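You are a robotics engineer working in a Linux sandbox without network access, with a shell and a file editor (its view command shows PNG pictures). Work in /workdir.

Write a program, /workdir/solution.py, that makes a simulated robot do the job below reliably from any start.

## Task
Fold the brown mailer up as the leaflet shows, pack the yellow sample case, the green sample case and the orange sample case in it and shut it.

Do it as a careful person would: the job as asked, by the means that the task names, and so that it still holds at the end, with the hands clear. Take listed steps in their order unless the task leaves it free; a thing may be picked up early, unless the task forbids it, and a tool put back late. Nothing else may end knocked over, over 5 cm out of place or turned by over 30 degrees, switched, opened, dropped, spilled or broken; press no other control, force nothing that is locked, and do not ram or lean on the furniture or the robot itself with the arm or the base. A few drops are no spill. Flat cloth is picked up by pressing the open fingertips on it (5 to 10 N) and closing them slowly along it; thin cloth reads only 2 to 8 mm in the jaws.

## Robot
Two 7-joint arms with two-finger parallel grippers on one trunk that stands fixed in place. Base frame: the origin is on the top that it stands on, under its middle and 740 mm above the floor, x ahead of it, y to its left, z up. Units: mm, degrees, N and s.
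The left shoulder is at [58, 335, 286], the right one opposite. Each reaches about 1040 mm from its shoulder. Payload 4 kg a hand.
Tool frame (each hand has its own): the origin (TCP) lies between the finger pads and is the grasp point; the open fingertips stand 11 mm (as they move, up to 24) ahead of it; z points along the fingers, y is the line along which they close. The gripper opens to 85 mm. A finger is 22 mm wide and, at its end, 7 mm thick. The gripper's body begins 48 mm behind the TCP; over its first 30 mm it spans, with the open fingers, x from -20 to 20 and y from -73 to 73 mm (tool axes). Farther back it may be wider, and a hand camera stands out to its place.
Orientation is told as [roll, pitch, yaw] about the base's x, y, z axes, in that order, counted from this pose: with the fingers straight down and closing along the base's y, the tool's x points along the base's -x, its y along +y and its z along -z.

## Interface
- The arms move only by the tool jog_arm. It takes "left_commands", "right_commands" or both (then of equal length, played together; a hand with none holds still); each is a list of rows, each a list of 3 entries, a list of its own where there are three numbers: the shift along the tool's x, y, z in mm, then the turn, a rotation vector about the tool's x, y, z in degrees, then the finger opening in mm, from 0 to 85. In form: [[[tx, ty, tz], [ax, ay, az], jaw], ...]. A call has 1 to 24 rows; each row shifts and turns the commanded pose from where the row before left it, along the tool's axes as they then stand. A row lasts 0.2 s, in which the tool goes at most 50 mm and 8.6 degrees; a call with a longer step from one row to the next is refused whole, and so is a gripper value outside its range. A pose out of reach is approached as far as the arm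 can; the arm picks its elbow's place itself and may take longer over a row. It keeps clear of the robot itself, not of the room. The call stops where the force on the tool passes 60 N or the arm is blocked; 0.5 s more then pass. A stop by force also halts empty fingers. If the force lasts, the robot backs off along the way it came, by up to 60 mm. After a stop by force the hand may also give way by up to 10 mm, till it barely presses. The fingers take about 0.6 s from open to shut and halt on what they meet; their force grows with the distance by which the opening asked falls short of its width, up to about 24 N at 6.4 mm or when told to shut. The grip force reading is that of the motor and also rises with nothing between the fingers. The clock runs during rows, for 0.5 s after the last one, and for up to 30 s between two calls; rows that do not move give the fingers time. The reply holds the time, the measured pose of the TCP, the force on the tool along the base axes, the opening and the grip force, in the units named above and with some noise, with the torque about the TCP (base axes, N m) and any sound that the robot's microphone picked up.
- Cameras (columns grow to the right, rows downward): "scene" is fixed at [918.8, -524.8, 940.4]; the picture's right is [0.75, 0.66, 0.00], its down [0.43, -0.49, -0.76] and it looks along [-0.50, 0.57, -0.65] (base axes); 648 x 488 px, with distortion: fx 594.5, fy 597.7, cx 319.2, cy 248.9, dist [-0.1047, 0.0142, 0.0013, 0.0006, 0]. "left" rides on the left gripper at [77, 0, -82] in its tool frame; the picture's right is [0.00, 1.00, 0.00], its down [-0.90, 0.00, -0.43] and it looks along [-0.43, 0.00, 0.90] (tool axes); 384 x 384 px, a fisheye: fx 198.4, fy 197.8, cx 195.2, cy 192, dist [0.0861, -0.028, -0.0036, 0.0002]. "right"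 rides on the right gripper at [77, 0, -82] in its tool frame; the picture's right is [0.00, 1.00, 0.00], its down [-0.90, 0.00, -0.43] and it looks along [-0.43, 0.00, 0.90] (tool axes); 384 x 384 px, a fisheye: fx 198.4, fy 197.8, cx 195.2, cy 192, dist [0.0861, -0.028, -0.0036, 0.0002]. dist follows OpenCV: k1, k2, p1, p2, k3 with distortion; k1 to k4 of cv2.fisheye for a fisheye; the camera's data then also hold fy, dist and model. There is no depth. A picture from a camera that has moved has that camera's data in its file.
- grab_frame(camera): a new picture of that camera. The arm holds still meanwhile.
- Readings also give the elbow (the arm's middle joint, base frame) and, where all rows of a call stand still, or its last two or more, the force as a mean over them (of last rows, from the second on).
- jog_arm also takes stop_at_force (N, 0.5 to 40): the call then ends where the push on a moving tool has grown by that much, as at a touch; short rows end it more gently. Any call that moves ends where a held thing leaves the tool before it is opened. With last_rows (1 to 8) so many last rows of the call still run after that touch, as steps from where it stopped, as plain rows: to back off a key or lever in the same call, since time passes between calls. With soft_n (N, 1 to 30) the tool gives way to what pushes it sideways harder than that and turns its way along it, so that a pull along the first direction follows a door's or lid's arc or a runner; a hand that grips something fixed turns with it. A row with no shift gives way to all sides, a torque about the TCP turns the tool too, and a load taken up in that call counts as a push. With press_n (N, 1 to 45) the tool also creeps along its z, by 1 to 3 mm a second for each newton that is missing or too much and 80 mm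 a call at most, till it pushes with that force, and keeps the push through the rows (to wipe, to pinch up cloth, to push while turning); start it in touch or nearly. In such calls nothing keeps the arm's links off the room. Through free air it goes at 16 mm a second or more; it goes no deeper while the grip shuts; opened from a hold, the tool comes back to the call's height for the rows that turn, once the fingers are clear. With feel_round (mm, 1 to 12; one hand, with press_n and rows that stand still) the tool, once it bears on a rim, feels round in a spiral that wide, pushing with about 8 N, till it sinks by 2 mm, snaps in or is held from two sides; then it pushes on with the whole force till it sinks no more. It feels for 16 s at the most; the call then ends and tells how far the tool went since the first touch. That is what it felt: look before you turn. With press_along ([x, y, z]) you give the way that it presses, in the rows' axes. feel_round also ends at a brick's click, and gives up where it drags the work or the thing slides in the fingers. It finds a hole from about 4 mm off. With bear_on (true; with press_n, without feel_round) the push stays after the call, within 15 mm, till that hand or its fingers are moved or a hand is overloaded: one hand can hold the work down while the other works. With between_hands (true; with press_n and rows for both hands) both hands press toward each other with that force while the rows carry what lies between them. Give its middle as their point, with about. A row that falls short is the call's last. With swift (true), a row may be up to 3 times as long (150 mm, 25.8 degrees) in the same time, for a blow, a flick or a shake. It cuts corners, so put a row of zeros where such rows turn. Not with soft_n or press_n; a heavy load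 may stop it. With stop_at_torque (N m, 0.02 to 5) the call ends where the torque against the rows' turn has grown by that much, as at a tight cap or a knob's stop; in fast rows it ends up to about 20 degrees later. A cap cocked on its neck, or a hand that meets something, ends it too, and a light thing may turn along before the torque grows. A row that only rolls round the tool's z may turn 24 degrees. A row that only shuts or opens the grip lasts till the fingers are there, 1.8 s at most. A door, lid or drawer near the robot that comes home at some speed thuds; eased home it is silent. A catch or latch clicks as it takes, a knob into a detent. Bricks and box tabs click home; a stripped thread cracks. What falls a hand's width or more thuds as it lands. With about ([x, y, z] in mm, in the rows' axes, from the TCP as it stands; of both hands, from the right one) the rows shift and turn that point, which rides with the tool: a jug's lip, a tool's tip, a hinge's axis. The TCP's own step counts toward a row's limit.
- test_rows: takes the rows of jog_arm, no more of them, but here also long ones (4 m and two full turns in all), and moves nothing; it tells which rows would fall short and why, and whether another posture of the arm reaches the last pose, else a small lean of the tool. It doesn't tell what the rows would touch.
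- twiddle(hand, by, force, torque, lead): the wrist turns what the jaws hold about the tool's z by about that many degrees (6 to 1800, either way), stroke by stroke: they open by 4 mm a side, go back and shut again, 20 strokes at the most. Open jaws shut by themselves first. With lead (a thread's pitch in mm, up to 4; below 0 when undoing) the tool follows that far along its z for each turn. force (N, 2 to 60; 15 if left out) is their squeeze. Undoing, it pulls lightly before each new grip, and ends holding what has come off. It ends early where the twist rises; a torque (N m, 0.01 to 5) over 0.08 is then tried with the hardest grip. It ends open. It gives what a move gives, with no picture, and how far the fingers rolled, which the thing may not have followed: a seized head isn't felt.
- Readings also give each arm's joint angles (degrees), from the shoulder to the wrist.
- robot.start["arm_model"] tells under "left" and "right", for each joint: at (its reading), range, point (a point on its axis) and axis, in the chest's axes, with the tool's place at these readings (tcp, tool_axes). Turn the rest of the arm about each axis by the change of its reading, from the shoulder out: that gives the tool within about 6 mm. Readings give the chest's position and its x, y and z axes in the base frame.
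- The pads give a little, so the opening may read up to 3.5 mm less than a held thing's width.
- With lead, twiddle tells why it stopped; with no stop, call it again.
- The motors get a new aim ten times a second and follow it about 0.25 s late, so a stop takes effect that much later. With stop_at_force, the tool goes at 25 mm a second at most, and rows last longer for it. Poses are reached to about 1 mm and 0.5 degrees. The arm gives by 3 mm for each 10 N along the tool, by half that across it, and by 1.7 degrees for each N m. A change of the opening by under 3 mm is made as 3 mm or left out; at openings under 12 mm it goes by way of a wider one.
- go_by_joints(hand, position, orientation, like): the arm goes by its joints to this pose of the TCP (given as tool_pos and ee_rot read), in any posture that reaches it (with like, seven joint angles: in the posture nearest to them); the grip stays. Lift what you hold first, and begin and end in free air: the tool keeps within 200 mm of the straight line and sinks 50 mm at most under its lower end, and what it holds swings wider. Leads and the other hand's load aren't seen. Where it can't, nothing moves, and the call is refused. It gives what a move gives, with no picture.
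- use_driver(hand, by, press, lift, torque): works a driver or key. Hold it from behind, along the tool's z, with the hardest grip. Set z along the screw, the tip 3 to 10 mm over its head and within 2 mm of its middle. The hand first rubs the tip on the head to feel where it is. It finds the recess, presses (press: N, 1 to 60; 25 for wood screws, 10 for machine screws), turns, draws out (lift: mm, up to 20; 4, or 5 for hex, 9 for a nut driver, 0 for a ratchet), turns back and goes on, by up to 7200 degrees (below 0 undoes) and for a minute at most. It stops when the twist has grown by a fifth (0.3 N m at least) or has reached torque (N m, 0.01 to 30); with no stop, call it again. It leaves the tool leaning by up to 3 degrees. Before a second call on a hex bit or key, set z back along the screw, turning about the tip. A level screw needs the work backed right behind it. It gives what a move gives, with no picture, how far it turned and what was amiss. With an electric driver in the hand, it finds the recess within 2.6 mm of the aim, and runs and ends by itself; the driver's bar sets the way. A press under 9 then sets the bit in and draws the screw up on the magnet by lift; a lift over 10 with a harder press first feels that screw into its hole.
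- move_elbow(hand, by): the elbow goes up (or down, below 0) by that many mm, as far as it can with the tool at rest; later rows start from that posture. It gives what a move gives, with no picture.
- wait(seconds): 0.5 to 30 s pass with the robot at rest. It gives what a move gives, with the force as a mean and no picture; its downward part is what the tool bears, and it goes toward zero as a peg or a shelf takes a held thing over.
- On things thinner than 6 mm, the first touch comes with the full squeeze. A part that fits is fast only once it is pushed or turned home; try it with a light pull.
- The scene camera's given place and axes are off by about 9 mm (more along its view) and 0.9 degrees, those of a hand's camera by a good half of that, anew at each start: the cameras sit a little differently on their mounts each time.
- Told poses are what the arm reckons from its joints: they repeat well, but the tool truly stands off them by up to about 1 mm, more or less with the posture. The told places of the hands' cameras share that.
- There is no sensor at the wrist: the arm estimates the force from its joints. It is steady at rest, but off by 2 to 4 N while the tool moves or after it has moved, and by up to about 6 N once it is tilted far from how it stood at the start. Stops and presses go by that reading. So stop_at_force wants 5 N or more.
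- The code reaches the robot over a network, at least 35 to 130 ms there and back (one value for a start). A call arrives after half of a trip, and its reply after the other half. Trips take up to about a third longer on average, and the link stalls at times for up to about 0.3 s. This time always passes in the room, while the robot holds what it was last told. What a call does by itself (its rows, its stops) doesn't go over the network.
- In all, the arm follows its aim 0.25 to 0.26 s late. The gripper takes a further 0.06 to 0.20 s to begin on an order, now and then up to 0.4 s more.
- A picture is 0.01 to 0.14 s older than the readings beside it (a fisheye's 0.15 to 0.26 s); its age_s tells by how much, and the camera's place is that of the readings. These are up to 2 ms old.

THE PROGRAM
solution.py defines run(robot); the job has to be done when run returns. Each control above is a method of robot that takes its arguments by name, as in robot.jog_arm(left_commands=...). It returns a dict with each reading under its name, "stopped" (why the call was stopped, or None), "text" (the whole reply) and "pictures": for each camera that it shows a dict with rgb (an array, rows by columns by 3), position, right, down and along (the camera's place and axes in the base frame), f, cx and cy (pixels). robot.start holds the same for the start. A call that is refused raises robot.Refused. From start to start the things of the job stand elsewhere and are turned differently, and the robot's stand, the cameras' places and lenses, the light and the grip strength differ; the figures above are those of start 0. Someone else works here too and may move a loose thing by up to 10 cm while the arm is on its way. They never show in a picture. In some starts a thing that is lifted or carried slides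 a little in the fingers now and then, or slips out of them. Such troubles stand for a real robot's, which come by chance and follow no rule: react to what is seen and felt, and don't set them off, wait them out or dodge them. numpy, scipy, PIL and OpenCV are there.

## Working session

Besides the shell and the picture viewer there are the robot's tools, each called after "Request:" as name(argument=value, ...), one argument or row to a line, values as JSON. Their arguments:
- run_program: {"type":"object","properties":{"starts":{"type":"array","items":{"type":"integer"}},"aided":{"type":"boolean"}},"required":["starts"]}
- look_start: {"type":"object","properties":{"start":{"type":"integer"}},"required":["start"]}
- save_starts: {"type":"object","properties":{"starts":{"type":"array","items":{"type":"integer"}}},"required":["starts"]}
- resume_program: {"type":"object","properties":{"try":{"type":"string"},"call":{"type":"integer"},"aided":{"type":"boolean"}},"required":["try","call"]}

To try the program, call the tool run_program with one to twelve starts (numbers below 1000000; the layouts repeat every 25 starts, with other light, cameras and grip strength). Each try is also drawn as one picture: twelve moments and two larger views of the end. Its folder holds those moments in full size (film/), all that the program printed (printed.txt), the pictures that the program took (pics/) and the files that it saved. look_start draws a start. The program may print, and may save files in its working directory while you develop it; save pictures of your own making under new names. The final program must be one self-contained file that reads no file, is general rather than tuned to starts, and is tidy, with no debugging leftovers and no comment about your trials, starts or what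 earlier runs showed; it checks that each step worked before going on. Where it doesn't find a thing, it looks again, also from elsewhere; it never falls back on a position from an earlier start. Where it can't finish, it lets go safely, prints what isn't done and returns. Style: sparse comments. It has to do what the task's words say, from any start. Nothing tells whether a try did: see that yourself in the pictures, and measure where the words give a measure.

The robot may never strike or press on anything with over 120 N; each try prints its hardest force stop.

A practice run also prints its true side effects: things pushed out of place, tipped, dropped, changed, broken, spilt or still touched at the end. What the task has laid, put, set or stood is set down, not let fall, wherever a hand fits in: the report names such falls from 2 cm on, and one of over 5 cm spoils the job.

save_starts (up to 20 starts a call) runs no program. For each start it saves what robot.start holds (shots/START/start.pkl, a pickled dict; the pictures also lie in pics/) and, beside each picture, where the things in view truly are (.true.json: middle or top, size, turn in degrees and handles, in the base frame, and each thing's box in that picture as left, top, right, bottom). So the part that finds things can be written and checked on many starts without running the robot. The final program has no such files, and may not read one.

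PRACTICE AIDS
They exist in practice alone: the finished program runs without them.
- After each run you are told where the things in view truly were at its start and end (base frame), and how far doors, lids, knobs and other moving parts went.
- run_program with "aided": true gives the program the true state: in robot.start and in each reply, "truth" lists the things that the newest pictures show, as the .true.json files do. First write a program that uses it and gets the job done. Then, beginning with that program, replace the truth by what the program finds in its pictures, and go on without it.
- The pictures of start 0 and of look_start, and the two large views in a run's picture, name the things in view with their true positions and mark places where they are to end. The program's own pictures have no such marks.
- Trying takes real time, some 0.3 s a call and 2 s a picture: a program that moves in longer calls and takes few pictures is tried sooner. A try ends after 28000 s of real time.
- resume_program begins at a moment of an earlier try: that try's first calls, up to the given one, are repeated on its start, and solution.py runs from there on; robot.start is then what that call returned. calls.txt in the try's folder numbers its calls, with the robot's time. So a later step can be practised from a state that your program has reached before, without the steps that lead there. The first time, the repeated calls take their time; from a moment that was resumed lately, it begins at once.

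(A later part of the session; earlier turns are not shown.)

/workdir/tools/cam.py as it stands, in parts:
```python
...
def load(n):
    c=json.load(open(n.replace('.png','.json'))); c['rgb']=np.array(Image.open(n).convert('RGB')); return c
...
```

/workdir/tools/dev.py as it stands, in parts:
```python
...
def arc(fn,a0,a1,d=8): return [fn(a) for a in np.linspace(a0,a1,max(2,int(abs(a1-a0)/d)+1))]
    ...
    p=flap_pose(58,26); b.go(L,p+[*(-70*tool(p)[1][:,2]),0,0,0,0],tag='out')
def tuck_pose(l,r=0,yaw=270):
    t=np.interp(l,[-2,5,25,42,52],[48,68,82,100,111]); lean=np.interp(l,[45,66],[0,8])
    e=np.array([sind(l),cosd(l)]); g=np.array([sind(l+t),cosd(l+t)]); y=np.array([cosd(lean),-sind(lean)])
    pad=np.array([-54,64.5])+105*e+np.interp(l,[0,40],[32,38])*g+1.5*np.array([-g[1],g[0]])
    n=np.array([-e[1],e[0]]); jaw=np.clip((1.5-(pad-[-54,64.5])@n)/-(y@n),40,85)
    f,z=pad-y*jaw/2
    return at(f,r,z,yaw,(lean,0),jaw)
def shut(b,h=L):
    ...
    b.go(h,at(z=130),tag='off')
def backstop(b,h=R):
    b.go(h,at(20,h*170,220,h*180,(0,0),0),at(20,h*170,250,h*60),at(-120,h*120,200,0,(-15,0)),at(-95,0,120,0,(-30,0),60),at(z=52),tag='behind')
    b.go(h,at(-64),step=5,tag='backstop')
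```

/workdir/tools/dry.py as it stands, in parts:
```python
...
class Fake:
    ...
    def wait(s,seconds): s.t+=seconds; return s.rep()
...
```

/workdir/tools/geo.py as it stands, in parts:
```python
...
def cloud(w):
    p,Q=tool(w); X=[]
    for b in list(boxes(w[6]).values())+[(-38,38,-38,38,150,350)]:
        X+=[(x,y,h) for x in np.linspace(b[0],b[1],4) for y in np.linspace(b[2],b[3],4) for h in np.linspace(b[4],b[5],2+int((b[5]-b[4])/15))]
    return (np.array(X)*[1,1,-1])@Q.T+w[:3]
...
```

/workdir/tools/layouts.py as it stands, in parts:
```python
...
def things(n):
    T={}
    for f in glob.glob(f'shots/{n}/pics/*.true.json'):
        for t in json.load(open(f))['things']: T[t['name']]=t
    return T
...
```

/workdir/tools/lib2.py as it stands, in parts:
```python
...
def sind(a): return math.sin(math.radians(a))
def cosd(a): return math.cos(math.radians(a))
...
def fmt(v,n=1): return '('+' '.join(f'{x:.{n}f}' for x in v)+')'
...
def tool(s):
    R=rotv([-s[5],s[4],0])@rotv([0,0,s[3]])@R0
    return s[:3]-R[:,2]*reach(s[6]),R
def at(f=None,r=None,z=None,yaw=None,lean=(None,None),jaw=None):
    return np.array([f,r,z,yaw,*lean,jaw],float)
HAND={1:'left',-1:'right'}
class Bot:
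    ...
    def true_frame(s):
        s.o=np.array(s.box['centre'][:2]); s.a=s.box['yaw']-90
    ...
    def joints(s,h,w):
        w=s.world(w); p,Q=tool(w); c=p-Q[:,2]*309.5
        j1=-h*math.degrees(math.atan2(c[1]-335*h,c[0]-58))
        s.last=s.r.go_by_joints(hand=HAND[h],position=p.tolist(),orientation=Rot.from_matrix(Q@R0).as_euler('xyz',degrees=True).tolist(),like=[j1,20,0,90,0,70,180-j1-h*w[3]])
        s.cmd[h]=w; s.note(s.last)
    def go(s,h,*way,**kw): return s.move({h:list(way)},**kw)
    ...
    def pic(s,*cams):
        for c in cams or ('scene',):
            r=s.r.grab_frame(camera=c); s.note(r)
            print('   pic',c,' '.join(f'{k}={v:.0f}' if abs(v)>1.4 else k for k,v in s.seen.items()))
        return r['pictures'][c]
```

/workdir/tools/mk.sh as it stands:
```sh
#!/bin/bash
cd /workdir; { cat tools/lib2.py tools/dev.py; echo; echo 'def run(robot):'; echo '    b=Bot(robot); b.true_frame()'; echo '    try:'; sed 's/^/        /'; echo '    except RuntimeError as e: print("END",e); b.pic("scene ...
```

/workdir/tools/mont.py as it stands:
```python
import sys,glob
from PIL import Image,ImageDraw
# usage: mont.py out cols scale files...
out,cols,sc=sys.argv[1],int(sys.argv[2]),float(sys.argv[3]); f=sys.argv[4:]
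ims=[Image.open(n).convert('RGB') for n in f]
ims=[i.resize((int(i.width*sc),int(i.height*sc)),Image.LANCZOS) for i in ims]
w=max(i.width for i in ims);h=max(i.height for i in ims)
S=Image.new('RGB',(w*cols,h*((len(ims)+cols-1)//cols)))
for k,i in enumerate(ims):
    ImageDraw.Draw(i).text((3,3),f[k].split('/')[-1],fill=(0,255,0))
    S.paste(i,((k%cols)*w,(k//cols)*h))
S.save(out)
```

View /workdir/start0/pics/000_scene.png

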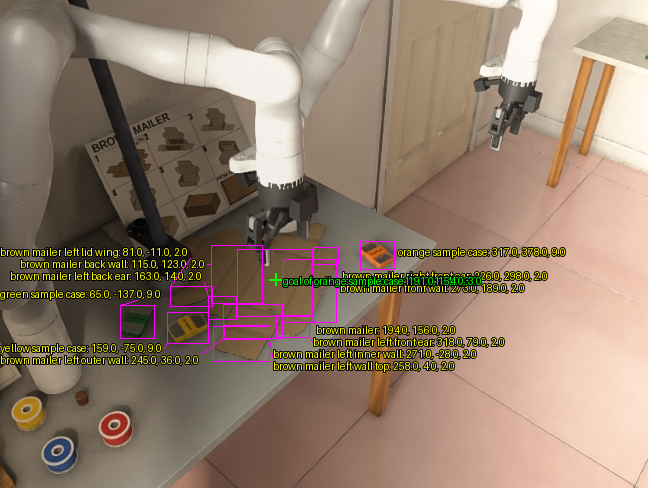

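View /workdir/runs/041_start7/film.png

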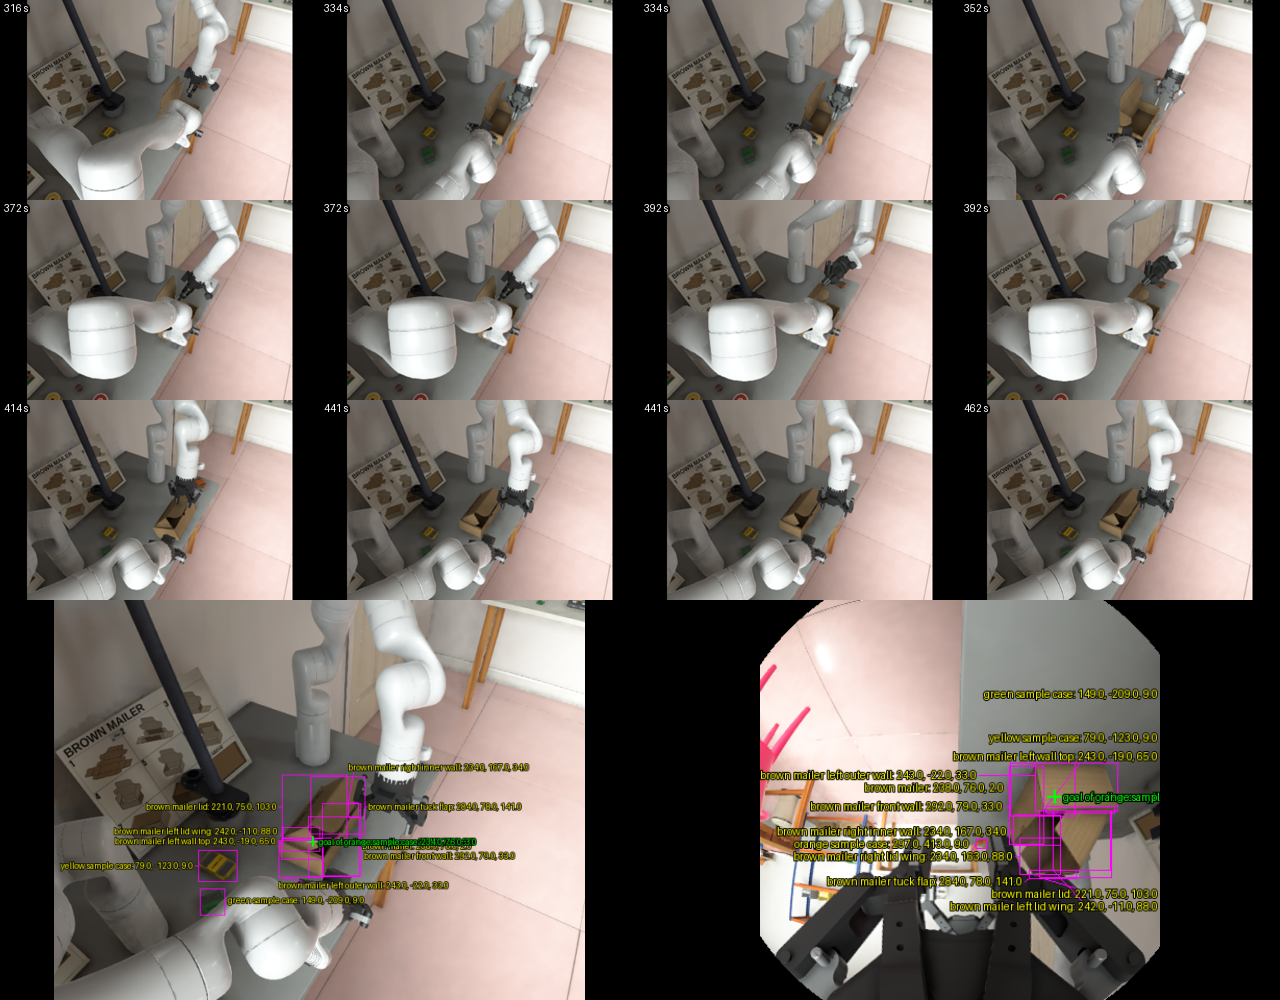

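View /workdir/view/leaf.png

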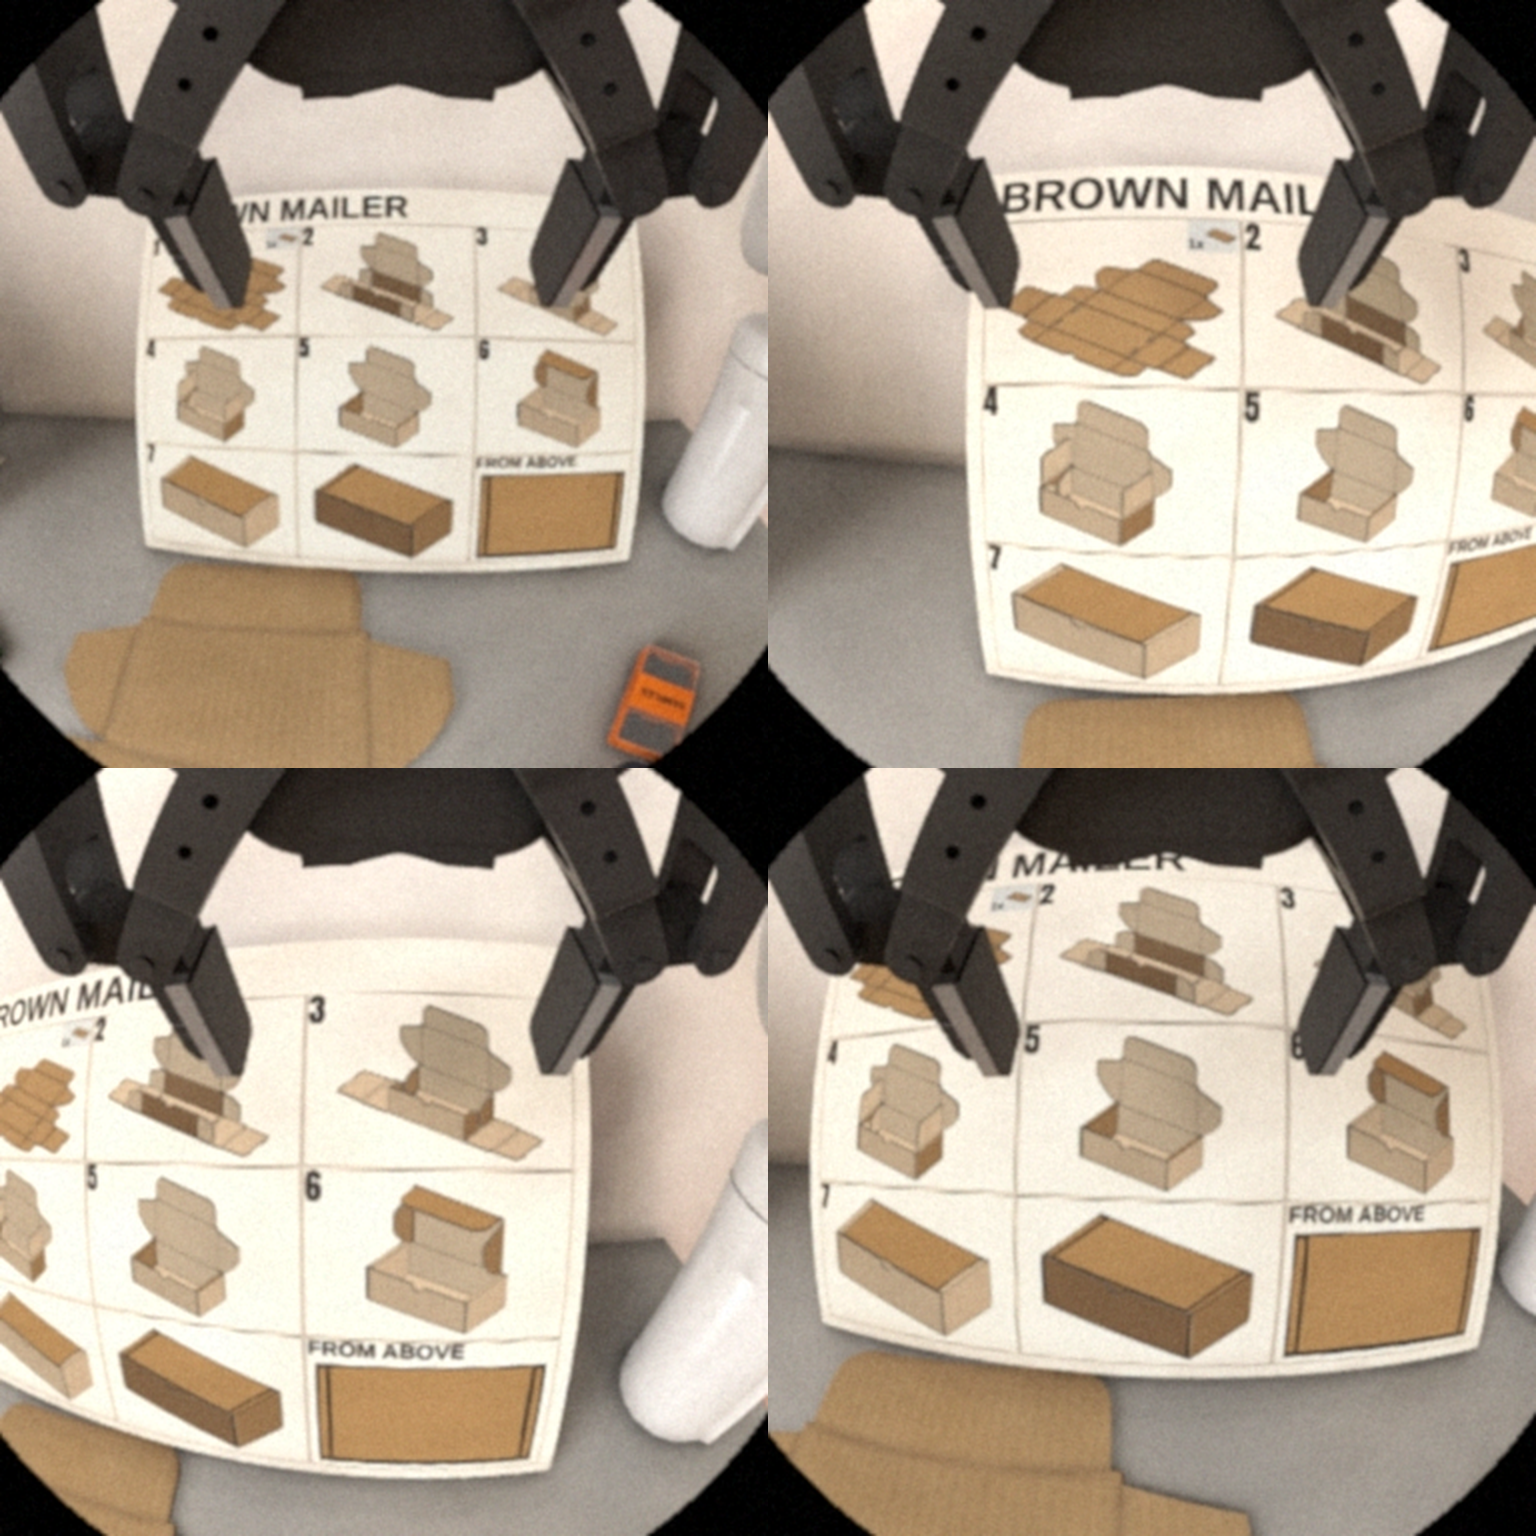

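```bash
cd /workdir; python3 - <<'E'
import re
s=open('tools/dev.py').read()
i=s.index('def backstop')
s=s[:i]+'''def backstop(b,h=R):
    b.go(h,at(20,h*200,240,lean=(0,0),jaw=0))
    b.joints(h,at(-110,h*130,200,0,(-10,0),0)); print(b.last[HAND[h]+'_joint angles'])
    b.go(h,at(-100,0,130,0,(-30,0),60),at(-90,z=52),tag='behind')
    b.go(h,at(-64),step=5,tag='backstop')
'''
open('tools/dev.py','w').write(s)
E
tools/mk.sh <<'E'
b.cmd[R][3]=-270
b.go(L,at(0,200,220,200,(0,30)))
backstop(b); b.true_frame(); b.pic('scene')
shut(b)
b.go(R,at(-100),at(z=150))
for k in range(3): b.wait(10,'wait')
b.pic('right','left')
E
```

```text
(no output)
```

Request:
resume_program(
  try="041_start7",
  call=161,
  aided=true,
)

```text
start 7: the program ran to its end; ended at 479 s after 23 calls; force stops 0; side effects: none; picture: runs/043_start7/film.png
truly, at the start (base frame, mm): brown mailer middle [239.0, 94.0, 2.0], turned 90.0 degrees; yellow sample case middle [79.0, -123.0, 9.0], turned 1.0 degrees; brown mailer inside top [235.0, 94.0, 3.0], turned 90.0 degrees; green sample case middle [149.0, -209.0, 9.0], turned 148.0 degrees; orange sample case middle [297.0, 413.0, 9.0], turned 151.0 degrees; brown mailer left front ear middle [323.0, -25.0, 2.0], turned to -0.0 degrees (shut 90.0, open 0.0); brown mailer front wall middle [324.0, 94.0, 2.0], turned to 0.0 degrees (shut 90.0, open 0.0); brown mailer left outer wall middle [239.0, -36.0, 2.0], turned to -0.0 degrees (shut 90.0, open 0.0); brown mailer left wall top middle [239.0, -71.0, 2.0], turned to 0.0 degrees (shut 90.0, open 0.0); brown mailer left inner wall middle [239.0, -105.0, 2.0], turned to 0.0 degrees (shut 90.0, open 0.0); brown mailer right front ear middle [323.0, 213.0, 2.0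], turned to -0.0 degrees (shut 90.0, open 0.0); brown mailer left back ear middle [155.0, -25.0, 2.0], turned to 0.0 degrees (shut 90.0, open 0.0); brown mailer right inner wall middle [239.0, 293.0, 2.0], turned to 0.0 degrees (shut 90.0, open 0.0); brown mailer back wall middle [153.0, 94.0, 2.0], turned to -0.0 degrees (shut 90.0, open 0.0); brown mailer right wall top middle [239.0, 259.0, 2.0], turned to 0.0 degrees (shut 90.0, open 0.0); brown mailer right outer wall middle [239.0, 224.0, 2.0], turned to -0.0 degrees (shut 90.0, open 0.0)
truly, at the end (base frame, mm): brown mailer middle [359.0, 81.0, 2.0], turned 93.0 degrees; yellow sample case middle [79.0, -123.0, 9.0], turned 1.0 degrees; green sample case middle [149.0, -209.0, 9.0], turned 148.0 degrees; orange sample case middle [297.0, 413.0, 9.0], turned 151.0 degrees; brown mailer tuck flap middle [417.0, 85.0, 123.0], turned to 49.5 degrees (shut 90.0, open 0.0); brown mailer lid middle [348.0, 81.0, 97.0], turned to 50.9 degrees (shut 90.0, open 0.0); brown mailer front wall middle [413.0, 84.0, 33.0], turned to 90.7 degrees (shut 90.0, open 0.0); brown mailer left lid wing middle [367.0, -6.0, 79.0], turned to 89.8 degrees (shut 90.0, open 0.0); brown mailer right lid wing middle [357.0, 169.0, 79.0], turned to 89.3 degrees (shut 90.0, open 0.0); brown mailer left wall top middle [365.0, -14.0, 65.0], turned to 81.2 degrees (shut 90.0, open 0.0); brown mailer right wall top middle [354.0, 176.0, 65.0], turned to 84.4 degrees (shut 90.0, open 0.0); brown mailer back wall middle [306.0, 78.0, 33.0], turned to 91.2 degrees (shut 90.0, open 0.0); brown mailer right inner wall middle [354.0, 172.0, 34.0], turned to 94.9 degrees (shut 90.0, open 0.0); brown mailer right outer wall middle [354.0, 180.0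, 33.0], turned to 89.6 degrees (shut 90.0, open 0.0); brown mailer left outer wall middle [365.0, -17.0, 33.0], turned to 89.6 degrees (shut 90.0, open 0.0); leaflet middle [-184.0, 5.0, 133.0], turned 88.0 degrees
truly, parts that move: brown mailer left front ear turns from 90 (shut) to 0 (open) degrees: -0 at the start, -0 to -0 on the way, -0 at the end; brown mailer front wall turns from 90 (shut) to 0 (open) degrees: 0 at the start, 0 to 91 on the way, 90.7 at the end; brown mailer left outer wall turns from 90 (shut) to 0 (open) degrees: -0 at the start, -0 to 89.6 on the way, 89.6 at the end; brown mailer left wall top turns from 90 (shut) to 0 (open) degrees: 0 at the start, 0 to 81.2 on the way, 81.2 at the end; brown mailer left inner wall turns from 90 (shut) to 0 (open) degrees: 0 at the start, 0 to 98.1 on the way, 98.1 at the end; brown mailer right front ear turns from 90 (shut) to 0 (open) degrees: -0 at the start, -0 to -0 on the way, -0 at the end; brown mailer left back ear turns from 90 (shut) to 0 (open) degrees: 0 at the start, 0 to 0 on the way, 0 at the end; brown mailer right inner wall turns from 90 (shut) to 0 (open) degrees: 0 at the start, 0 to 94.9 on the way, 94.9 at the end
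[41.1, 6.1, -27.7, 118.8, 14.9, 52.4, 105.7]
419s behind R(-90.1 -0.3 51.9) F(-1 -1 0) g60/0 | B=89 rw=89 lw=90 T=50 rt=84 lt=81 ri=95 li=98 ro=90 lo=90 | (0 0) 0 
421s backstop R(-63.5 -0.2 52.0) F(-2 -1 1) g60/0 | B=89 rw=89 lw=90 rt=84 lt=81 ri=95 li=98 T=50 ro=90 lo=90 | (2 -0) 0 
   pic scene B=89 L rw=89 lw=90 rt=84 lt=81 ri=95 li=98 T=50 ro=90 lo=90
425s over L(-54.6 0.3 232.0) F(-1 0 -3) g39/0 | B=89 T=50 rw=89 lw=90 rt=84 lt=81 ri=95 li=98 ro=90 lo=90 | (0 0) 0 
428s 8 L(-25.8 0.6 177.0) F(-2 1 0) g39/0 | T=64 B=91 L=10 lw=90 rw=89 lt=81 rt=84 li=98 ri=95 lo=90 ro=90 | (0 1) 0 
430s 25 L(6.9 0.3 151.2) F(-3 -0 0) g39/1 | T=74 B=91 L=28 rw=89 lw=90 rt=84 lt=81 ri=95 li=98 ro=90 lo=90 | (1 -0) 0 
432s 42 L(17.2 0.7 114.1) F(0 -1 -1) g54/1 | T=86 B=91 L=46 rw=89 lw=90 F=90 rt=84 lt=81 ri=95 li=98 ro=90 | (-3 0) 0 
434s 54 L(16.3 0.2 91.9) F(4 -1 1) g58/3 | T=99 L=58 B=91 F=90 rw=89 lw=90 rt=84 lt=81 ri=95 li=98 ro=90 | (-4 0) 0 
436s 66 L(14.4 0.8 75.1) F(6 1 2) g73/4 | L=69 T=94 B=91 F=91 rw=89 lw=90 rt=84 lt=81 ri=95 li=98 ro=90 | (-4 0) 0 
   pic right L=69 T=94 B=91 F=91 rw=89 lw=90 rt=84 lt=81 ri=95 li=98 ro=90
437s opened L(30.1 0.8 83.2) F(-3 -1 -1) g85/2 | T=64 L=64 B=91 F=91 rw=89 lw=90 rt=84 lt=81 ri=95 li=98 ro=90 | (-1 0) 0 
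439s down L(55.8 0.6 76.6) F(-2 -2 -2) g85/2 | T=53 L=74 B=91 F=91 rw=89 lw=90 rt=84 lt=81 ri=95 li=98 ro=90 | (21 -0) 0 
444s shut L(56.4 0.5 66.3) F(-1 0 5) g86/2 | L=86 T=49 F=91 B=91 rw=89 lw=90 rt=84 lt=81 ri=95 li=98 ro=90 | (21 -0) 0 
446s off L(55.4 -0.4 128.9) F(1 -1 -4) g84/0 | T=50 B=91 L=51 F=91 lw=90 rw=89 lt=81 rt=84 ri=95 li=98 ro=90 | (21 -0) 0 
458s wait R(-100.0 -0.2 149.8) F(-0 -0 1) g60/0 | T=50 L=51 F=91 lw=90 rw=89 lt=81 rt=84 B=91 li=98 ri=95 ro=90 | (21 -0) 0 
468s wait R(-100.0 -0.2 149.8) F(-0 -0 1) g60/0 | T=50 L=51 F=91 lw=90 rw=89 lt=81 rt=84 B=91 li=98 ri=95 ro=90 | (21 -0) 0 
479s wait R(-100.0 -0.2 149.8) F(-0 -0 1) g60/0 | T=50 L=51 F=91 lw=90 rw=89 lt=81 rt=84 B=91 li=98 ri=95 ro=90 | (21 -0) 0 
   pic right T=50 L=51 F=91 lw=90 rw=89 lt=81 rt=84 B=91 li=98 ri=95 ro=90
   pic left T=50 L=51 F=91 lw=90 rw=89 lt=81 rt=84 B=91 ri=95 ro=90 lo=90
```

```bash
cd /workdir; python3 - <<'E'
s=open('tools/dev.py').read()
i=s.index('def tuck_pose'); j=s.index('def backstop')
s=s[:i]+'''def tuck_pose(l,yaw=270):
    d=np.interp(l,[-2,5,25,40,50,58,64],[46,73,107,145,169,175,177])
    e=np.array([sind(l),cosd(l)]); n=np.array([-e[1],e[0]]); g=np.array([sind(d),cosd(d)])
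    hinge=np.array([-54+np.interp(l,[25,50,64,80],[0,-5,-5,0]),64.5])
    if l<=64:
        lean=np.interp(l,[15,50,64],[0,22,32]); y=np.array([cosd(lean),-sind(lean)])
        pad=hinge+105*e+np.interp(l,[0,40],[32,35])*g+1.5*np.array([-g[1],g[0]])
        jaw=max((1.5-(pad-hinge)@n)/-(y@n),np.interp(l,[25,45],[40,30]))
        f,z=pad-y*jaw/2
    else:
        lean=np.interp(l,[64,84],[32,0]); jaw=np.interp(l,[64,70],[41,60])
        f,z=hinge+np.interp(l,[64,90],[75,80])*e+1.5*n+np.array([cosd(lean),-sind(lean)])*jaw/2
    return at(f,0,z,yaw,(lean,0),jaw)
def shut(b,h=L):
    fn=lambda l:tuck_pose(l,h*270); p=fn(-2)
    b.go(h,at(20,h*150,250,h*270,(0,h*10),p[6]),p+[0,0,40,0,0,0,0],tag='over')
    for a0,a1 in((-2,25),(25,42),(42,50),(50,56),(56,64),(64,72),(72,84)): b.go(h,*arc(fn,a0,a1,3),step=8,ang=4,tag=a1)
    b.go(h,*arc(fn,84,90,3),at(z=61),step=4,hold=20,tag='shut')
    b.go(h,at(z=130),tag='off')
'''+s[j:]
open('tools/dev.py','w').write(s)
E
cat > /tmp/t.py <<'E'
exec(open('/workdir/tools/lib2.py').read()); exec(open('/workdir/tools/dev.py').read())
for l in (-2,5,15,25,33,40,45,50,54,58,62,64,64.1,67,70,76,84,90): print(l,fmt(tuck_pose(l)))
E
python3 /tmp/t.py; sed -n 1,200p runs/043_start7/calls.txt | sed -n 160,172p
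```

```text
-2 (-55.7 0.0 192.7 270.0 0.0 0.0 40.0)
5 (-34.3 0.0 180.0 270.0 0.0 0.0 40.0)
15 (-13.7 0.0 167.4 270.0 0.0 0.0 40.0)
25 (3.3 0.0 153.4 270.0 6.3 0.0 40.0)
33 (10.9 0.0 136.7 270.0 11.3 0.0 38.7)
40 (12.9 0.0 122.4 270.0 15.7 0.0 39.2)
45 (13.1 0.0 113.3 270.0 18.9 0.0 38.4)
50 (12.3 0.0 104.9 270.0 22.0 0.0 37.2)
54 (15.1 0.0 99.7 270.0 24.9 0.0 37.9)
58 (17.5 0.0 94.4 270.0 27.7 0.0 38.6)
62 (20.3 0.0 89.1 270.0 30.6 0.0 39.9)
64 (21.6 0.0 86.4 270.0 32.0 0.0 40.5)
64.1 (25.4 0.0 87.7 270.0 31.8 0.0 41.3)
67 (33.4 0.0 83.9 270.0 27.2 0.0 50.5)
70 (41.7 0.0 80.5 270.0 22.4 0.0 60.0)
76 (48.7 0.0 78.0 270.0 12.8 0.0 60.0)
84 (54.3 0.0 74.2 270.0 0.0 0.0 60.0)
90 (56.0 0.0 66.0 270.0 0.0 0.0 60.0)
160 403.6 s jog_arm
161 403.6 s grab_frame
162 406.4 s jog_arm
163 408.1 s jog_arm
164 416.9 s go_by_joints
165 418.9 s jog_arm
166 420.6 s jog_arm
167 420.7 s grab_frame
168 425.1 s jog_arm
169 427.8 s jog_arm
170 430.5 s jog_arm
171 432.5 s jog_arm
172 434.0 s jog_arm
```

```bash
cd /workdir; sed -i 's/jaw=max((1.5-(pad-hinge)@n)\/-(y@n),np.interp(l,\[25,45\],\[40,30\]))/jaw=39/' tools/dev.py; grep -n "jaw=39" tools/dev.py
tools/mk.sh <<'E'
b.cmd[R][3]=b.cmd[R][3]%360-(360 if b.cmd[R][3]%360>180 else 0)
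shut(b)
b.go(R,at(-100),at(z=150))
for k in range(3): b.wait(10,'wait')
b.pic('right','left')
E
```

```text
174:        jaw=39
```

Request:
resume_program(
  try="043_start7",
  call=167,
  aided=true,
)

```text
start 7: the program ran to its end; ended at 480 s after 17 calls; force stops 0; side effects: none; picture: runs/044_start7/film.png
truly, at the start (base frame, mm): brown mailer middle [239.0, 94.0, 2.0], turned 90.0 degrees; yellow sample case middle [79.0, -123.0, 9.0], turned 1.0 degrees; brown mailer inside top [235.0, 94.0, 3.0], turned 90.0 degrees; green sample case middle [149.0, -209.0, 9.0], turned 148.0 degrees; orange sample case middle [297.0, 413.0, 9.0], turned 151.0 degrees; brown mailer left front ear middle [323.0, -25.0, 2.0], turned to -0.0 degrees (shut 90.0, open 0.0); brown mailer front wall middle [324.0, 94.0, 2.0], turned to 0.0 degrees (shut 90.0, open 0.0); brown mailer left outer wall middle [239.0, -36.0, 2.0], turned to -0.0 degrees (shut 90.0, open 0.0); brown mailer left wall top middle [239.0, -71.0, 2.0], turned to 0.0 degrees (shut 90.0, open 0.0); brown mailer left inner wall middle [239.0, -105.0, 2.0], turned to 0.0 degrees (shut 90.0, open 0.0); brown mailer right front ear middle [323.0, 213.0, 2.0], turned to -0.0 degrees (shut 90.0, open 0.0); brown mailer left back ear middle [155.0, -25.0, 2.0], turned to 0.0 degrees (shut 90.0, open 0.0); brown mailer right inner wall middle [239.0, 293.0, 2.0], turned to 0.0 degrees (shut 90.0, open 0.0); brown mailer back wall middle [153.0, 94.0, 2.0], turned to -0.0 degrees (shut 90.0, open 0.0); brown mailer right wall top middle [239.0, 259.0, 2.0], turned to 0.0 degrees (shut 90.0, open 0.0); brown mailer right outer wall middle [239.0, 224.0, 2.0], turned to -0.0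 degrees (shut 90.0, open 0.0)
truly, at the end (base frame, mm): yellow sample case middle [79.0, -123.0, 9.0], turned 1.0 degrees; green sample case middle [149.0, -209.0, 9.0], turned 148.0 degrees; orange sample case middle [297.0, 413.0, 9.0], turned 151.0 degrees; brown mailer lid middle [347.0, 81.0, 62.0], turned to 91.3 degrees (shut 90.0, open 0.0); brown mailer front wall middle [401.0, 84.0, 33.0], turned to 89.2 degrees (shut 90.0, open 0.0); brown mailer tuck flap middle [398.0, 84.0, 32.0], turned to 88.3 degrees (shut 90.0, open 0.0); brown mailer left wall top middle [352.0, -14.0, 65.0], turned to 81.2 degrees (shut 90.0, open 0.0); brown mailer right wall top middle [342.0, 176.0, 65.0], turned to 84.4 degrees (shut 90.0, open 0.0); brown mailer left lid wing middle [351.0, -6.0, 39.0], turned to 89.8 degrees (shut 90.0, open 0.0); brown mailer right lid wing middle [341.0, 168.0, 39.0], turned to 89.3 degrees (shut 90.0, open 0.0); brown mailer back wall middle [294.0, 78.0, 33.0], turned to 91.2 degrees (shut 90.0, open 0.0); brown mailer left inner wall middle [352.0, -10.0, 35.0], turned to 98.1 degrees (shut 90.0, open 0.0); brown mailer right inner wall middle [342.0, 173.0, 34.0], turned to 94.9 degrees (shut 90.0, open 0.0); brown mailer left outer wall middle [352.0, -17.0, 33.0], turned to 89.6 degrees (shut 90.0, open 0.0); brown mailer right outer wall middle [342.0, 180.0, 33.0], turned to 89.6 degrees (shut 90.0, open 0.0); leaflet middle [-184.0, 5.0, 133.0], turned 88.0 degrees
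truly, parts that move: brown mailer left front ear turns from 90 (shut) to 0 (open) degrees: -0 at the start, -0 to -0 on the way, -0 at the end; brown mailer front wall turns from 90 (shut) to 0 (open) degrees: 0 at the start, 0 to 89.5 on the way, 89.2 at the end; brown mailer left outer wall turns from 90 (shut) to 0 (open) degrees: -0 at the start, -0 to 89.6 on the way, 89.6 at the end; brown mailer left wall top turns from 90 (shut) to 0 (open) degrees: 0 at the start, 0 to 81.2 on the way, 81.2 at the end; brown mailer left inner wall turns from 90 (shut) to 0 (open) degrees: 0 at the start, 0 to 98.1 on the way, 98.1 at the end; brown mailer right front ear turns from 90 (shut) to 0 (open) degrees: -0 at the start, -0 to 89.5 on the way, 89.5 at the end; brown mailer left back ear turns from 90 (shut) to 0 (open) degrees: 0 at the start, 0 to 0 on the way, 0 at the end; brown mailer right inner wall turns from 90 (shut) to 0 (open) degrees: 0 at the start, 0 to 94.9 on the way, 94.9 at the end
425s over L(-54.2 -0.1 233.0) F(-1 1 -2) g38/0 | B=89 T=50 rw=89 lw=90 rt=84 lt=81 ri=95 li=98 ro=90 lo=90 | (0 0) 0 
429s 25 L(4.9 0.6 154.1) F(-1 -2 2) g38/0 | T=75 B=91 L=27 rw=89 lw=90 rt=84 lt=81 ri=95 li=98 ro=90 lo=90 | (0 1) 0 
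431s 42 L(16.4 0.6 120.3) F(3 1 1) g39/2 | T=100 B=91 L=44 rw=89 lw=90 F=90 rt=84 lt=81 ri=95 li=98 ro=90 | (-4 0) 0 
432s 50 L(15.7 0.6 106.7) F(4 -1 1) g39/2 | T=114 B=91 L=51 F=90 rw=89 lw=90 rt=84 lt=81 ri=95 li=98 ro=90 | (-4 0) 0 
433s 56 L(18.4 0.5 98.5) F(5 1 1) g40/2 | T=114 B=91 L=53 F=90 rw=89 lw=90 rt=84 lt=81 ri=95 li=98 ro=90 | (-4 0) 0 
434s 64 L(24.1 0.8 86.4) F(3 -0 1) g40/3 | T=112 B=91 L=62 F=90 rw=89 lw=90 rt=84 lt=81 rfe=90 ri=95 li=98 | (-3 0) 0 
437s 72 L(44.4 -0.3 79.8) F(-0 -0 -0) g61/0 | T=104 B=91 L=68 F=89 lw=90 rw=89 lt=81 rt=84 rfe=90 li=98 ri=95 | (5 1) 0 
439s 84 L(54.0 0.2 73.7) F(-2 -0 0) g61/0 | T=97 B=91 L=82 F=89 lw=90 rw=89 lt=81 rt=84 rfe=90 li=98 ri=95 | (8 1) 0 
446s shut L(56.0 0.1 62.3) F(1 1 5) g61/2 | B=91 F=89 T=88 L=91 lt=81 lw=90 rt=84 rw=89 rfe=90 li=98 ri=95 | (9 1) 0 
447s off L(55.4 -0.0 128.6) F(-2 0 -3) g61/0 | B=91 L=91 F=89 T=88 rw=89 lw=90 rt=84 lt=81 ri=95 li=98 ro=90 | (9 1) 0 
459s wait R(-100.9 -0.1 149.7) F(-1 -1 1) g60/0 | L=91 F=89 T=88 lt=81 rt=84 lw=90 rw=89 B=91 rfe=90 li=98 ri=95 | (9 1) 0 
469s wait R(-100.9 -0.1 149.7) F(-1 -1 1) g60/0 | L=91 F=89 T=88 lt=81 rt=84 lw=90 rw=89 B=91 rfe=90 li=98 ri=95 | (9 1) 0 
480s wait R(-100.9 -0.1 149.7) F(-1 -1 1) g60/0 | L=91 F=89 T=88 lt=81 rt=84 lw=90 rw=89 B=91 rfe=90 li=98 ri=95 | (9 1) 0 
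   pic right L=91 F=89 T=88 lt=81 rt=84 lw=90 rw=89 B=91 li=98 ri=95 lo=90
   pic left L=91 F=89 T=88 lt=81 rt=84 lw=90 rw=89 B=91 li=98 ri=95 lo=90
```

```bash
cd /workdir; cat > /tmp/t.py <<'E'
import sys; sys.path.insert(0,'tools')
from layouts import *
for n in range(25):
    T=things(n); b=T['brown mailer']; o=f"{n:2d} box {b['centre'][0]:.0f},{b['centre'][1]:.0f},{b['yaw']-90:.0f} "
    for k in ('yellow','green','orange'):
        t=T.get(k+' sample case')
        if not t: o+=f' {k[0]} ?'; continue
        x,y=t['centre'][:2]; h=1 if k=='orange' else -1
        o+=f" | {k[0]} {x:.0f},{y:.0f},{t['yaw']:.0f} dR{np.hypot(x-58,y+335):.0f} dL{np.hypot(x-58,y-335):.0f}"
    print(o)
print({k:(v.get('size'),v.get('centre',v.get('top'))) for k,v in things(7).items() if not k.startswith('brown mailer ') or 'inside' in k})
E
python3 /tmp/t.py; python3 tools/layouts.py; cat shots/7/pics/000_scene.true.json | python3 -c "
import json,sys
d=json.load(sys.stdin); print([k for k in d]); 
for t in d['things']:
    if 'inside' in t['name'] or 'goal' in t['name'] or 'case' in t['name']: print(t)
print({k:v for k,v in d.items() if k!='things'})"
```

```text
 0 box 194,156,23  | y 159,-75,76 dR279 dL422 | g 65,-137,-60 dR198 dL472 | o 317,378,-11 dR759 dL263
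 1 box 213,90,33  | y 228,-212,-42 dR210 dL573 | g 39,-207,-167 dR129 dL542 | o 286,411,166 dR780 dL240
 2 box 249,72,-14  | y 156,-222,-132 dR150 dL566 | g 56,-155,-75 dR180 dL490 | o 220,407,52 dR759 dL177
 3 box 274,-7,-16  | y 246,-316,-110 dR189 dL678 | g 94,-225,-66 dR116 dL561 | o 174,334,27 dR679 dL116
 4 box 245,148,-28  | y 248,-192,-116 dR238 dL560 | g 138,-145,48 dR206 dL487 | o 218,409,-126 dR761 dL176
 5 box 271,22,-13  | y 300,-273,-11 dR250 dL654 | g 68,-224,120 dR111 dL559 | o 155,286,87 dR629 dL109
 6 box 202,83,-14  | y 303,-204,-20 dR278 dL592 | g 92,-230,34 dR110 dL566 | o 193,459,65 dR805 dL183
 7 box 239,94,0  | y 79,-123,1 dR213 dL458 | g 149,-209,148 dR155 dL552 | o 297,413,151 dR785 dL251
 8 box 276,107,4  | y 275,-212,-83 dR249 dL588 | g -5,-197,-110 dR152 dL536 | o 265,447,-80 dR809 dL235
 9 box 192,161,-34  | y 270,-182,123 dR261 dL559 | g 109,-219,-23 dR127 dL556 | o 198,424,-14 dR772 dL166
10 box 212,176,12  | y 220,-147,41 dR248 dL508 | g 67,-172,-61 dR163 dL507 | o 240,465,148 dR820 dL224
11 box 200,147,31  | y 263,-202,-118 dR244 dL575 | g 76,-169,-139 dR167 dL504 | o 252,428,8 dR787 dL215
12 box 235,12,-25  | y 246,-252,54 dR206 dL616 | g 23,-168,-62 dR171 dL504 | o 179,393,128 dR738 dL134
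13 box 194,11,12  | y 323,-291,141 dR269 dL680 | g 181,-290,-118 dR131 dL637 | o 326,311,-48 dR699 dL269
14 box 248,141,-28  | y 43,-202,-82 dR134 dL537 | g 335,-124,111 dR348 dL536 | o 221,451,124 dR803 dL200
15 box 222,9,-26  | y 282,-253,-178 dR239 dL629 | g 17,-118,-20 dR221 dL455 | o 240,292,-107 dR653 dL187
16 box 212,74,-28  | y 255,-215,-144 dR231 dL584 | g 106,-217,77 dR127 dL554 | o 209,365,147 dR716 dL154
17 box 231,149,-14  | y 155,-253,94 dR127 dL596 | g 54,-159,21 dR176 dL494 | o 205,449,-3 dR798 dL186
18 box 260,45,2  | y 319,-342,-31 dR261 dL726 | g 45,-206,39 dR130 dL541 | o 326,329,-90 dR716 dL268
19 box 190,36,-1  | y 180,-294,15 dR129 dL641 | g 68,-193,-164 dR142 dL528 | o 191,365,26 dR713 dL136
20 box 269,109,28  | y 148,-203,30 dR160 dL545 | g 255,-175,-49 dR254 dL547 | o 236,372,131 dR729 dL182
21 box 124,181,-221  | y 218,453,-129 dR804 dL199 | g 404,270,-157 dR697 dL352 | o 40,-111,-82 dR225 dL446
22 box 212,52,5  | y 207,-273,-35 dR161 dL626 | g 118,-183,-175 dR163 dL521 | o 173,348,93 dR693 dL116
23 box 228,137,-12  | y 236,-192,-99 dR228 dL556 | g -2,-219,-167 dR131 dL557 | o 187,450,-70 dR796 dL173
24 box 199,82,34  | y 226,-257,-42 dR185 dL615 | g 101,-221,-89 dR122 dL558 | o 325,333,-153 dR719 dL267
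{'brown mailer': ([196.0, 108.0, 3.0], [239.0, 94.0, 2.0]), 'yellow sample case': ([76.0, 46.0, 17.0], [79.0, -123.0, 9.0]), 'brown mailer inside': ([152.0, 81.0], [235.0, 94.0, 3.0]), 'green sample case': ([76.0, 46.0, 17.0], [149.0, -209.0, 9.0]), 'orange sample case': ([76.0, 46.0, 17.0], [297.0, 413.0, 9.0])}
['time_s', 'things']
{'name': 'yellow sample case', 'centre': [79.0, -123.0, 9.0], 'size': [76.0, 46.0, 17.0], 'yaw': 1.0, 'tilt': 0, 'foot_top_z': [0.0, 17.0], 'box': [176, 305, 223, 343]}
{'name': 'brown mailer inside', 'top': [235.0, 94.0, 3.0], 'size': [152.0, 81.0], 'yaw': 90.0}
{'name': 'green sample case', 'centre': [149.0, -209.0, 9.0], 'size': [76.0, 46.0, 17.0], 'yaw': 148.0, 'tilt': 0, 'foot_top_z': [0.0, 17.0], 'box': [178, 352, 217, 401]}
{'name': 'orange sample case', 'centre': [297.0, 413.0, 9.0], 'size': [76.0, 46.0, 17.0], 'yaw': 151.0, 'tilt': 0, 'foot_top_z': [0.0, 17.0], 'box': [405, 190, 440, 216]}
{'time_s': 0.0}
```

View /workdir/view/a.png

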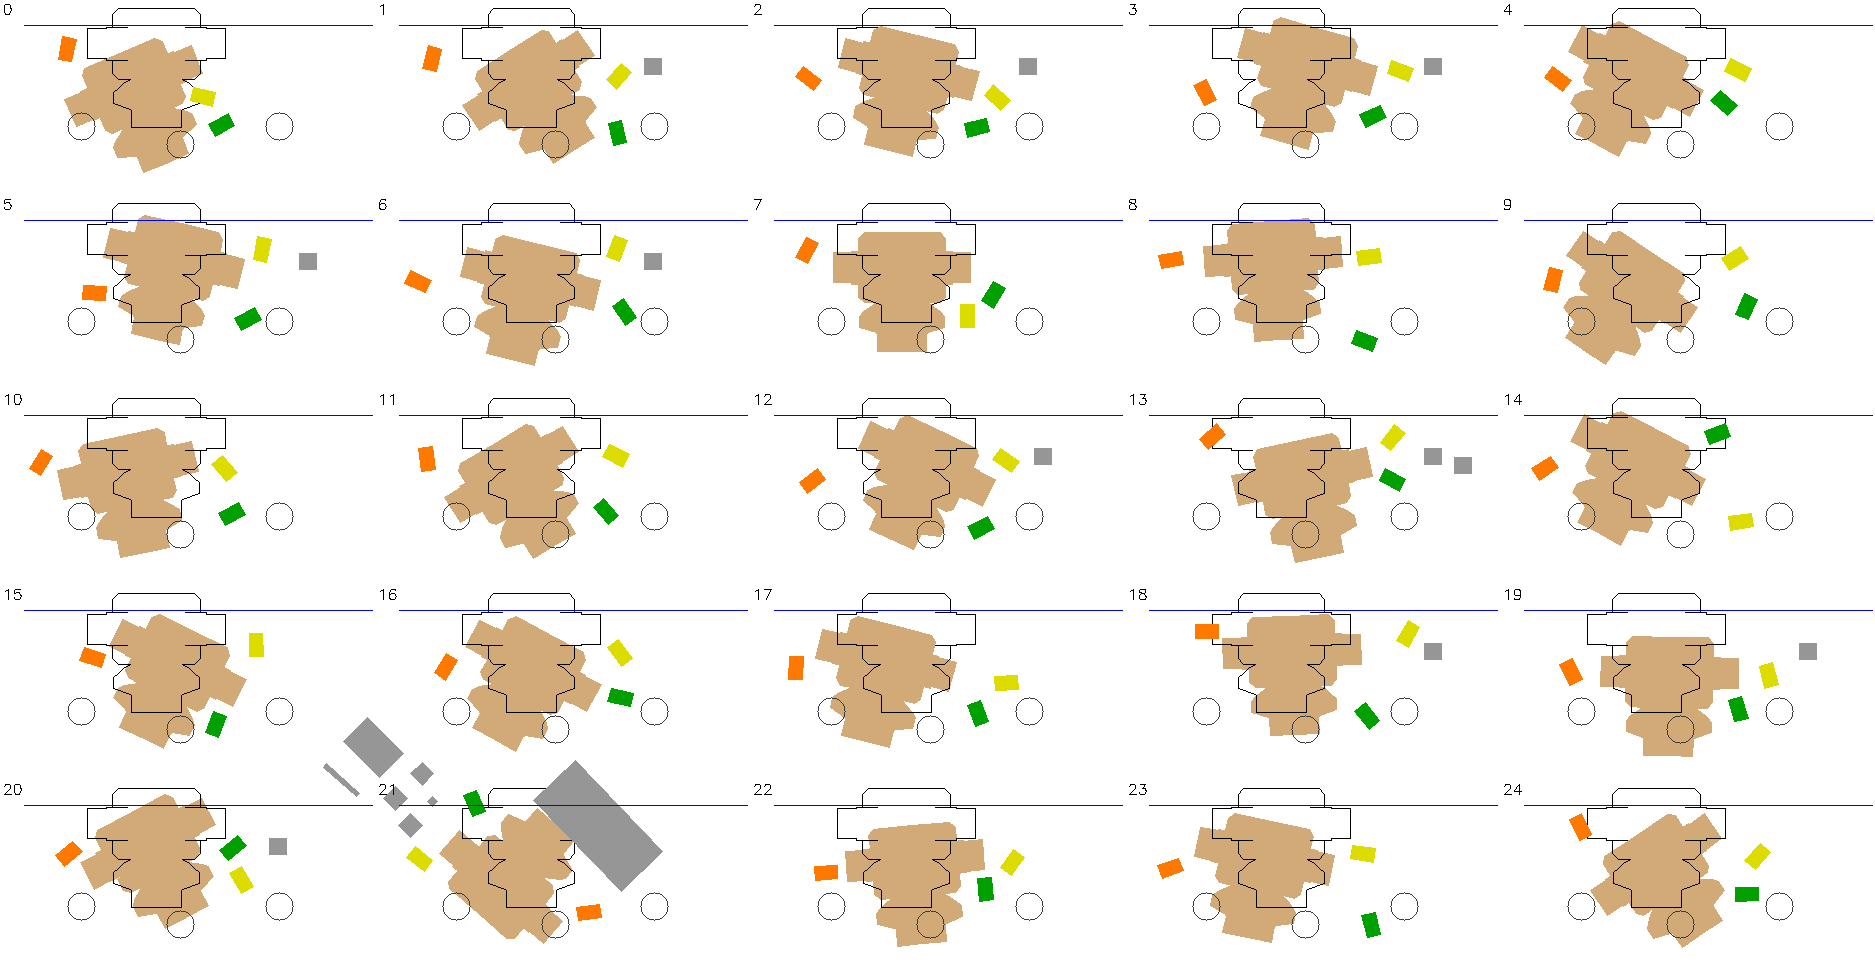

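```bash
cd /workdir; cat > /tmp/t.py <<'E'
import sys; sys.path.insert(0,'tools'); __file__='/workdir/tools/geo.py'
from layouts import *
exec(open('/workdir/tools/geo.py').read())
def ev(h,c,al,lean,jaw):
    w=at(c[0],c[1],4+11*sind(lean),al-180,(lean*cosd(al),lean*sind(al)),jaw)
    d=np.linalg.norm(w[:3]-tool(w)[1][:,2]*333-[58,335*h,286]); X=cloud(w)
    base=min(np.hypot(X[:,0]-58,X[:,1]-335*s).min() for s in(1,-1))-46
    post=np.hypot(X[:,0],X[:,1]).min()
    return d,base,post
for n in range(25):
    T=things(n); o=f'{n:2d}'
    for k in ('yellow','green','orange'):
        t=T[k+' sample case']; c=t['centre']; h=1 if c[1]>60 else -1; o+=f' | {k[0]}'
        for nm,offs,jaw in(('W',(0,180),62),('Ln',(90,270),85)):
            best=None
            for lean in(10,15,20,25,30,35,40,45,50):
                r=[(*ev(h,c,t['yaw']+x,lean,jaw),lean) for x in offs]; r=[x for x in r if x[0]>262 and x[1]>10 and x[2]>50]
                if r: best=max(r); break
            o+=f' {nm}'+(f'{best[3]} b{best[1]:.0f} p{best[2]:.0f}' if best else '--')
            if best and best[3]<=30: break
    print(o)
E
python3 /tmp/t.py
```

```text
 0 | y W10 b194 p100 | g W-- Ln20 b95 p75 | o W10 b169 p426
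 1 | y W25 b96 p302 | g W45 b22 p139 Ln-- | o W10 b142 p430
 2 | y W20 b88 p192 | g W-- Ln30 b66 p91 | o W20 b101 p442
 3 | y W25 b86 p303 | g W-- Ln35 b32 p168 | o W30 b49 p348
 4 | y W10 b142 p236 | g W10 b114 p127 | o W20 b99 p444
 5 | y W10 b154 p354 | g W-- Ln35 b23 p152 | o W40 b24 p109 Ln30 b44 p264
 6 | y W10 b176 p321 | g W30 b37 p170 | o W15 b100 p471
 7 | y W25 b97 p99 | g W40 b43 p237 Ln20 b93 p166 | o W10 b151 p436
 8 | y W10 b134 p255 | g W-- Ln25 b67 p111 | o W10 b118 p466
 9 | y W10 b143 p206 | g W45 b16 p216 Ln25 b76 p145 | o W25 b85 p399
10 | y W10 b163 p192 | g W-- Ln25 b66 p107 | o W15 b111 p449
11 | y W10 b147 p255 | g W20 b83 p105 | o W10 b124 p436
12 | y W15 b118 p275 | g W-- Ln30 b59 p83 | o W40 b32 p331 Ln25 b76 p402
13 | y W10 b166 p397 | g W30 b55 p244 | o W10 b169 p378
14 | y W-- Ln45 b17 p135 | g W10 b230 p268 | o W30 b83 p448
15 | y W10 b147 p324 | g W-- Ln-- | o W35 b72 p357 Ln15 b114 p307
16 | y W10 b147 p261 | g W25 b70 p114 | o W25 b76 p347
17 | y W30 b46 p113 | g W30 b72 p96 | o W20 b103 p428
18 | y W10 b164 p422 | g W35 b48 p117 Ln30 b55 p57 | o W10 b150 p367
19 | y W25 b75 p279 | g W35 b45 p135 Ln-- | o W25 b77 p380
20 | y W20 b85 p180 | g W10 b135 p265 | o W25 b83 p355
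21 | y W15 b120 p469 | g W10 b253 p443 | o W-- Ln30 b104 p52
22 | y W25 b67 p323 | g W30 b67 p166 | o W50 b13 p365 Ln30 b66 p331
23 | y W10 b128 p222 | g W40 b32 p159 Ln-- | o W30 b71 p452
24 | y W25 b80 p330 | g W30 b58 p61 | o W10 b170 p418
```

```bash
cd /workdir; python3 tools/mont.py view/a.png 5 0.55 $(for n in $(seq 0 24); do echo shots/$n/pics/000_scene.png; done)
```

```text
(no output)
```

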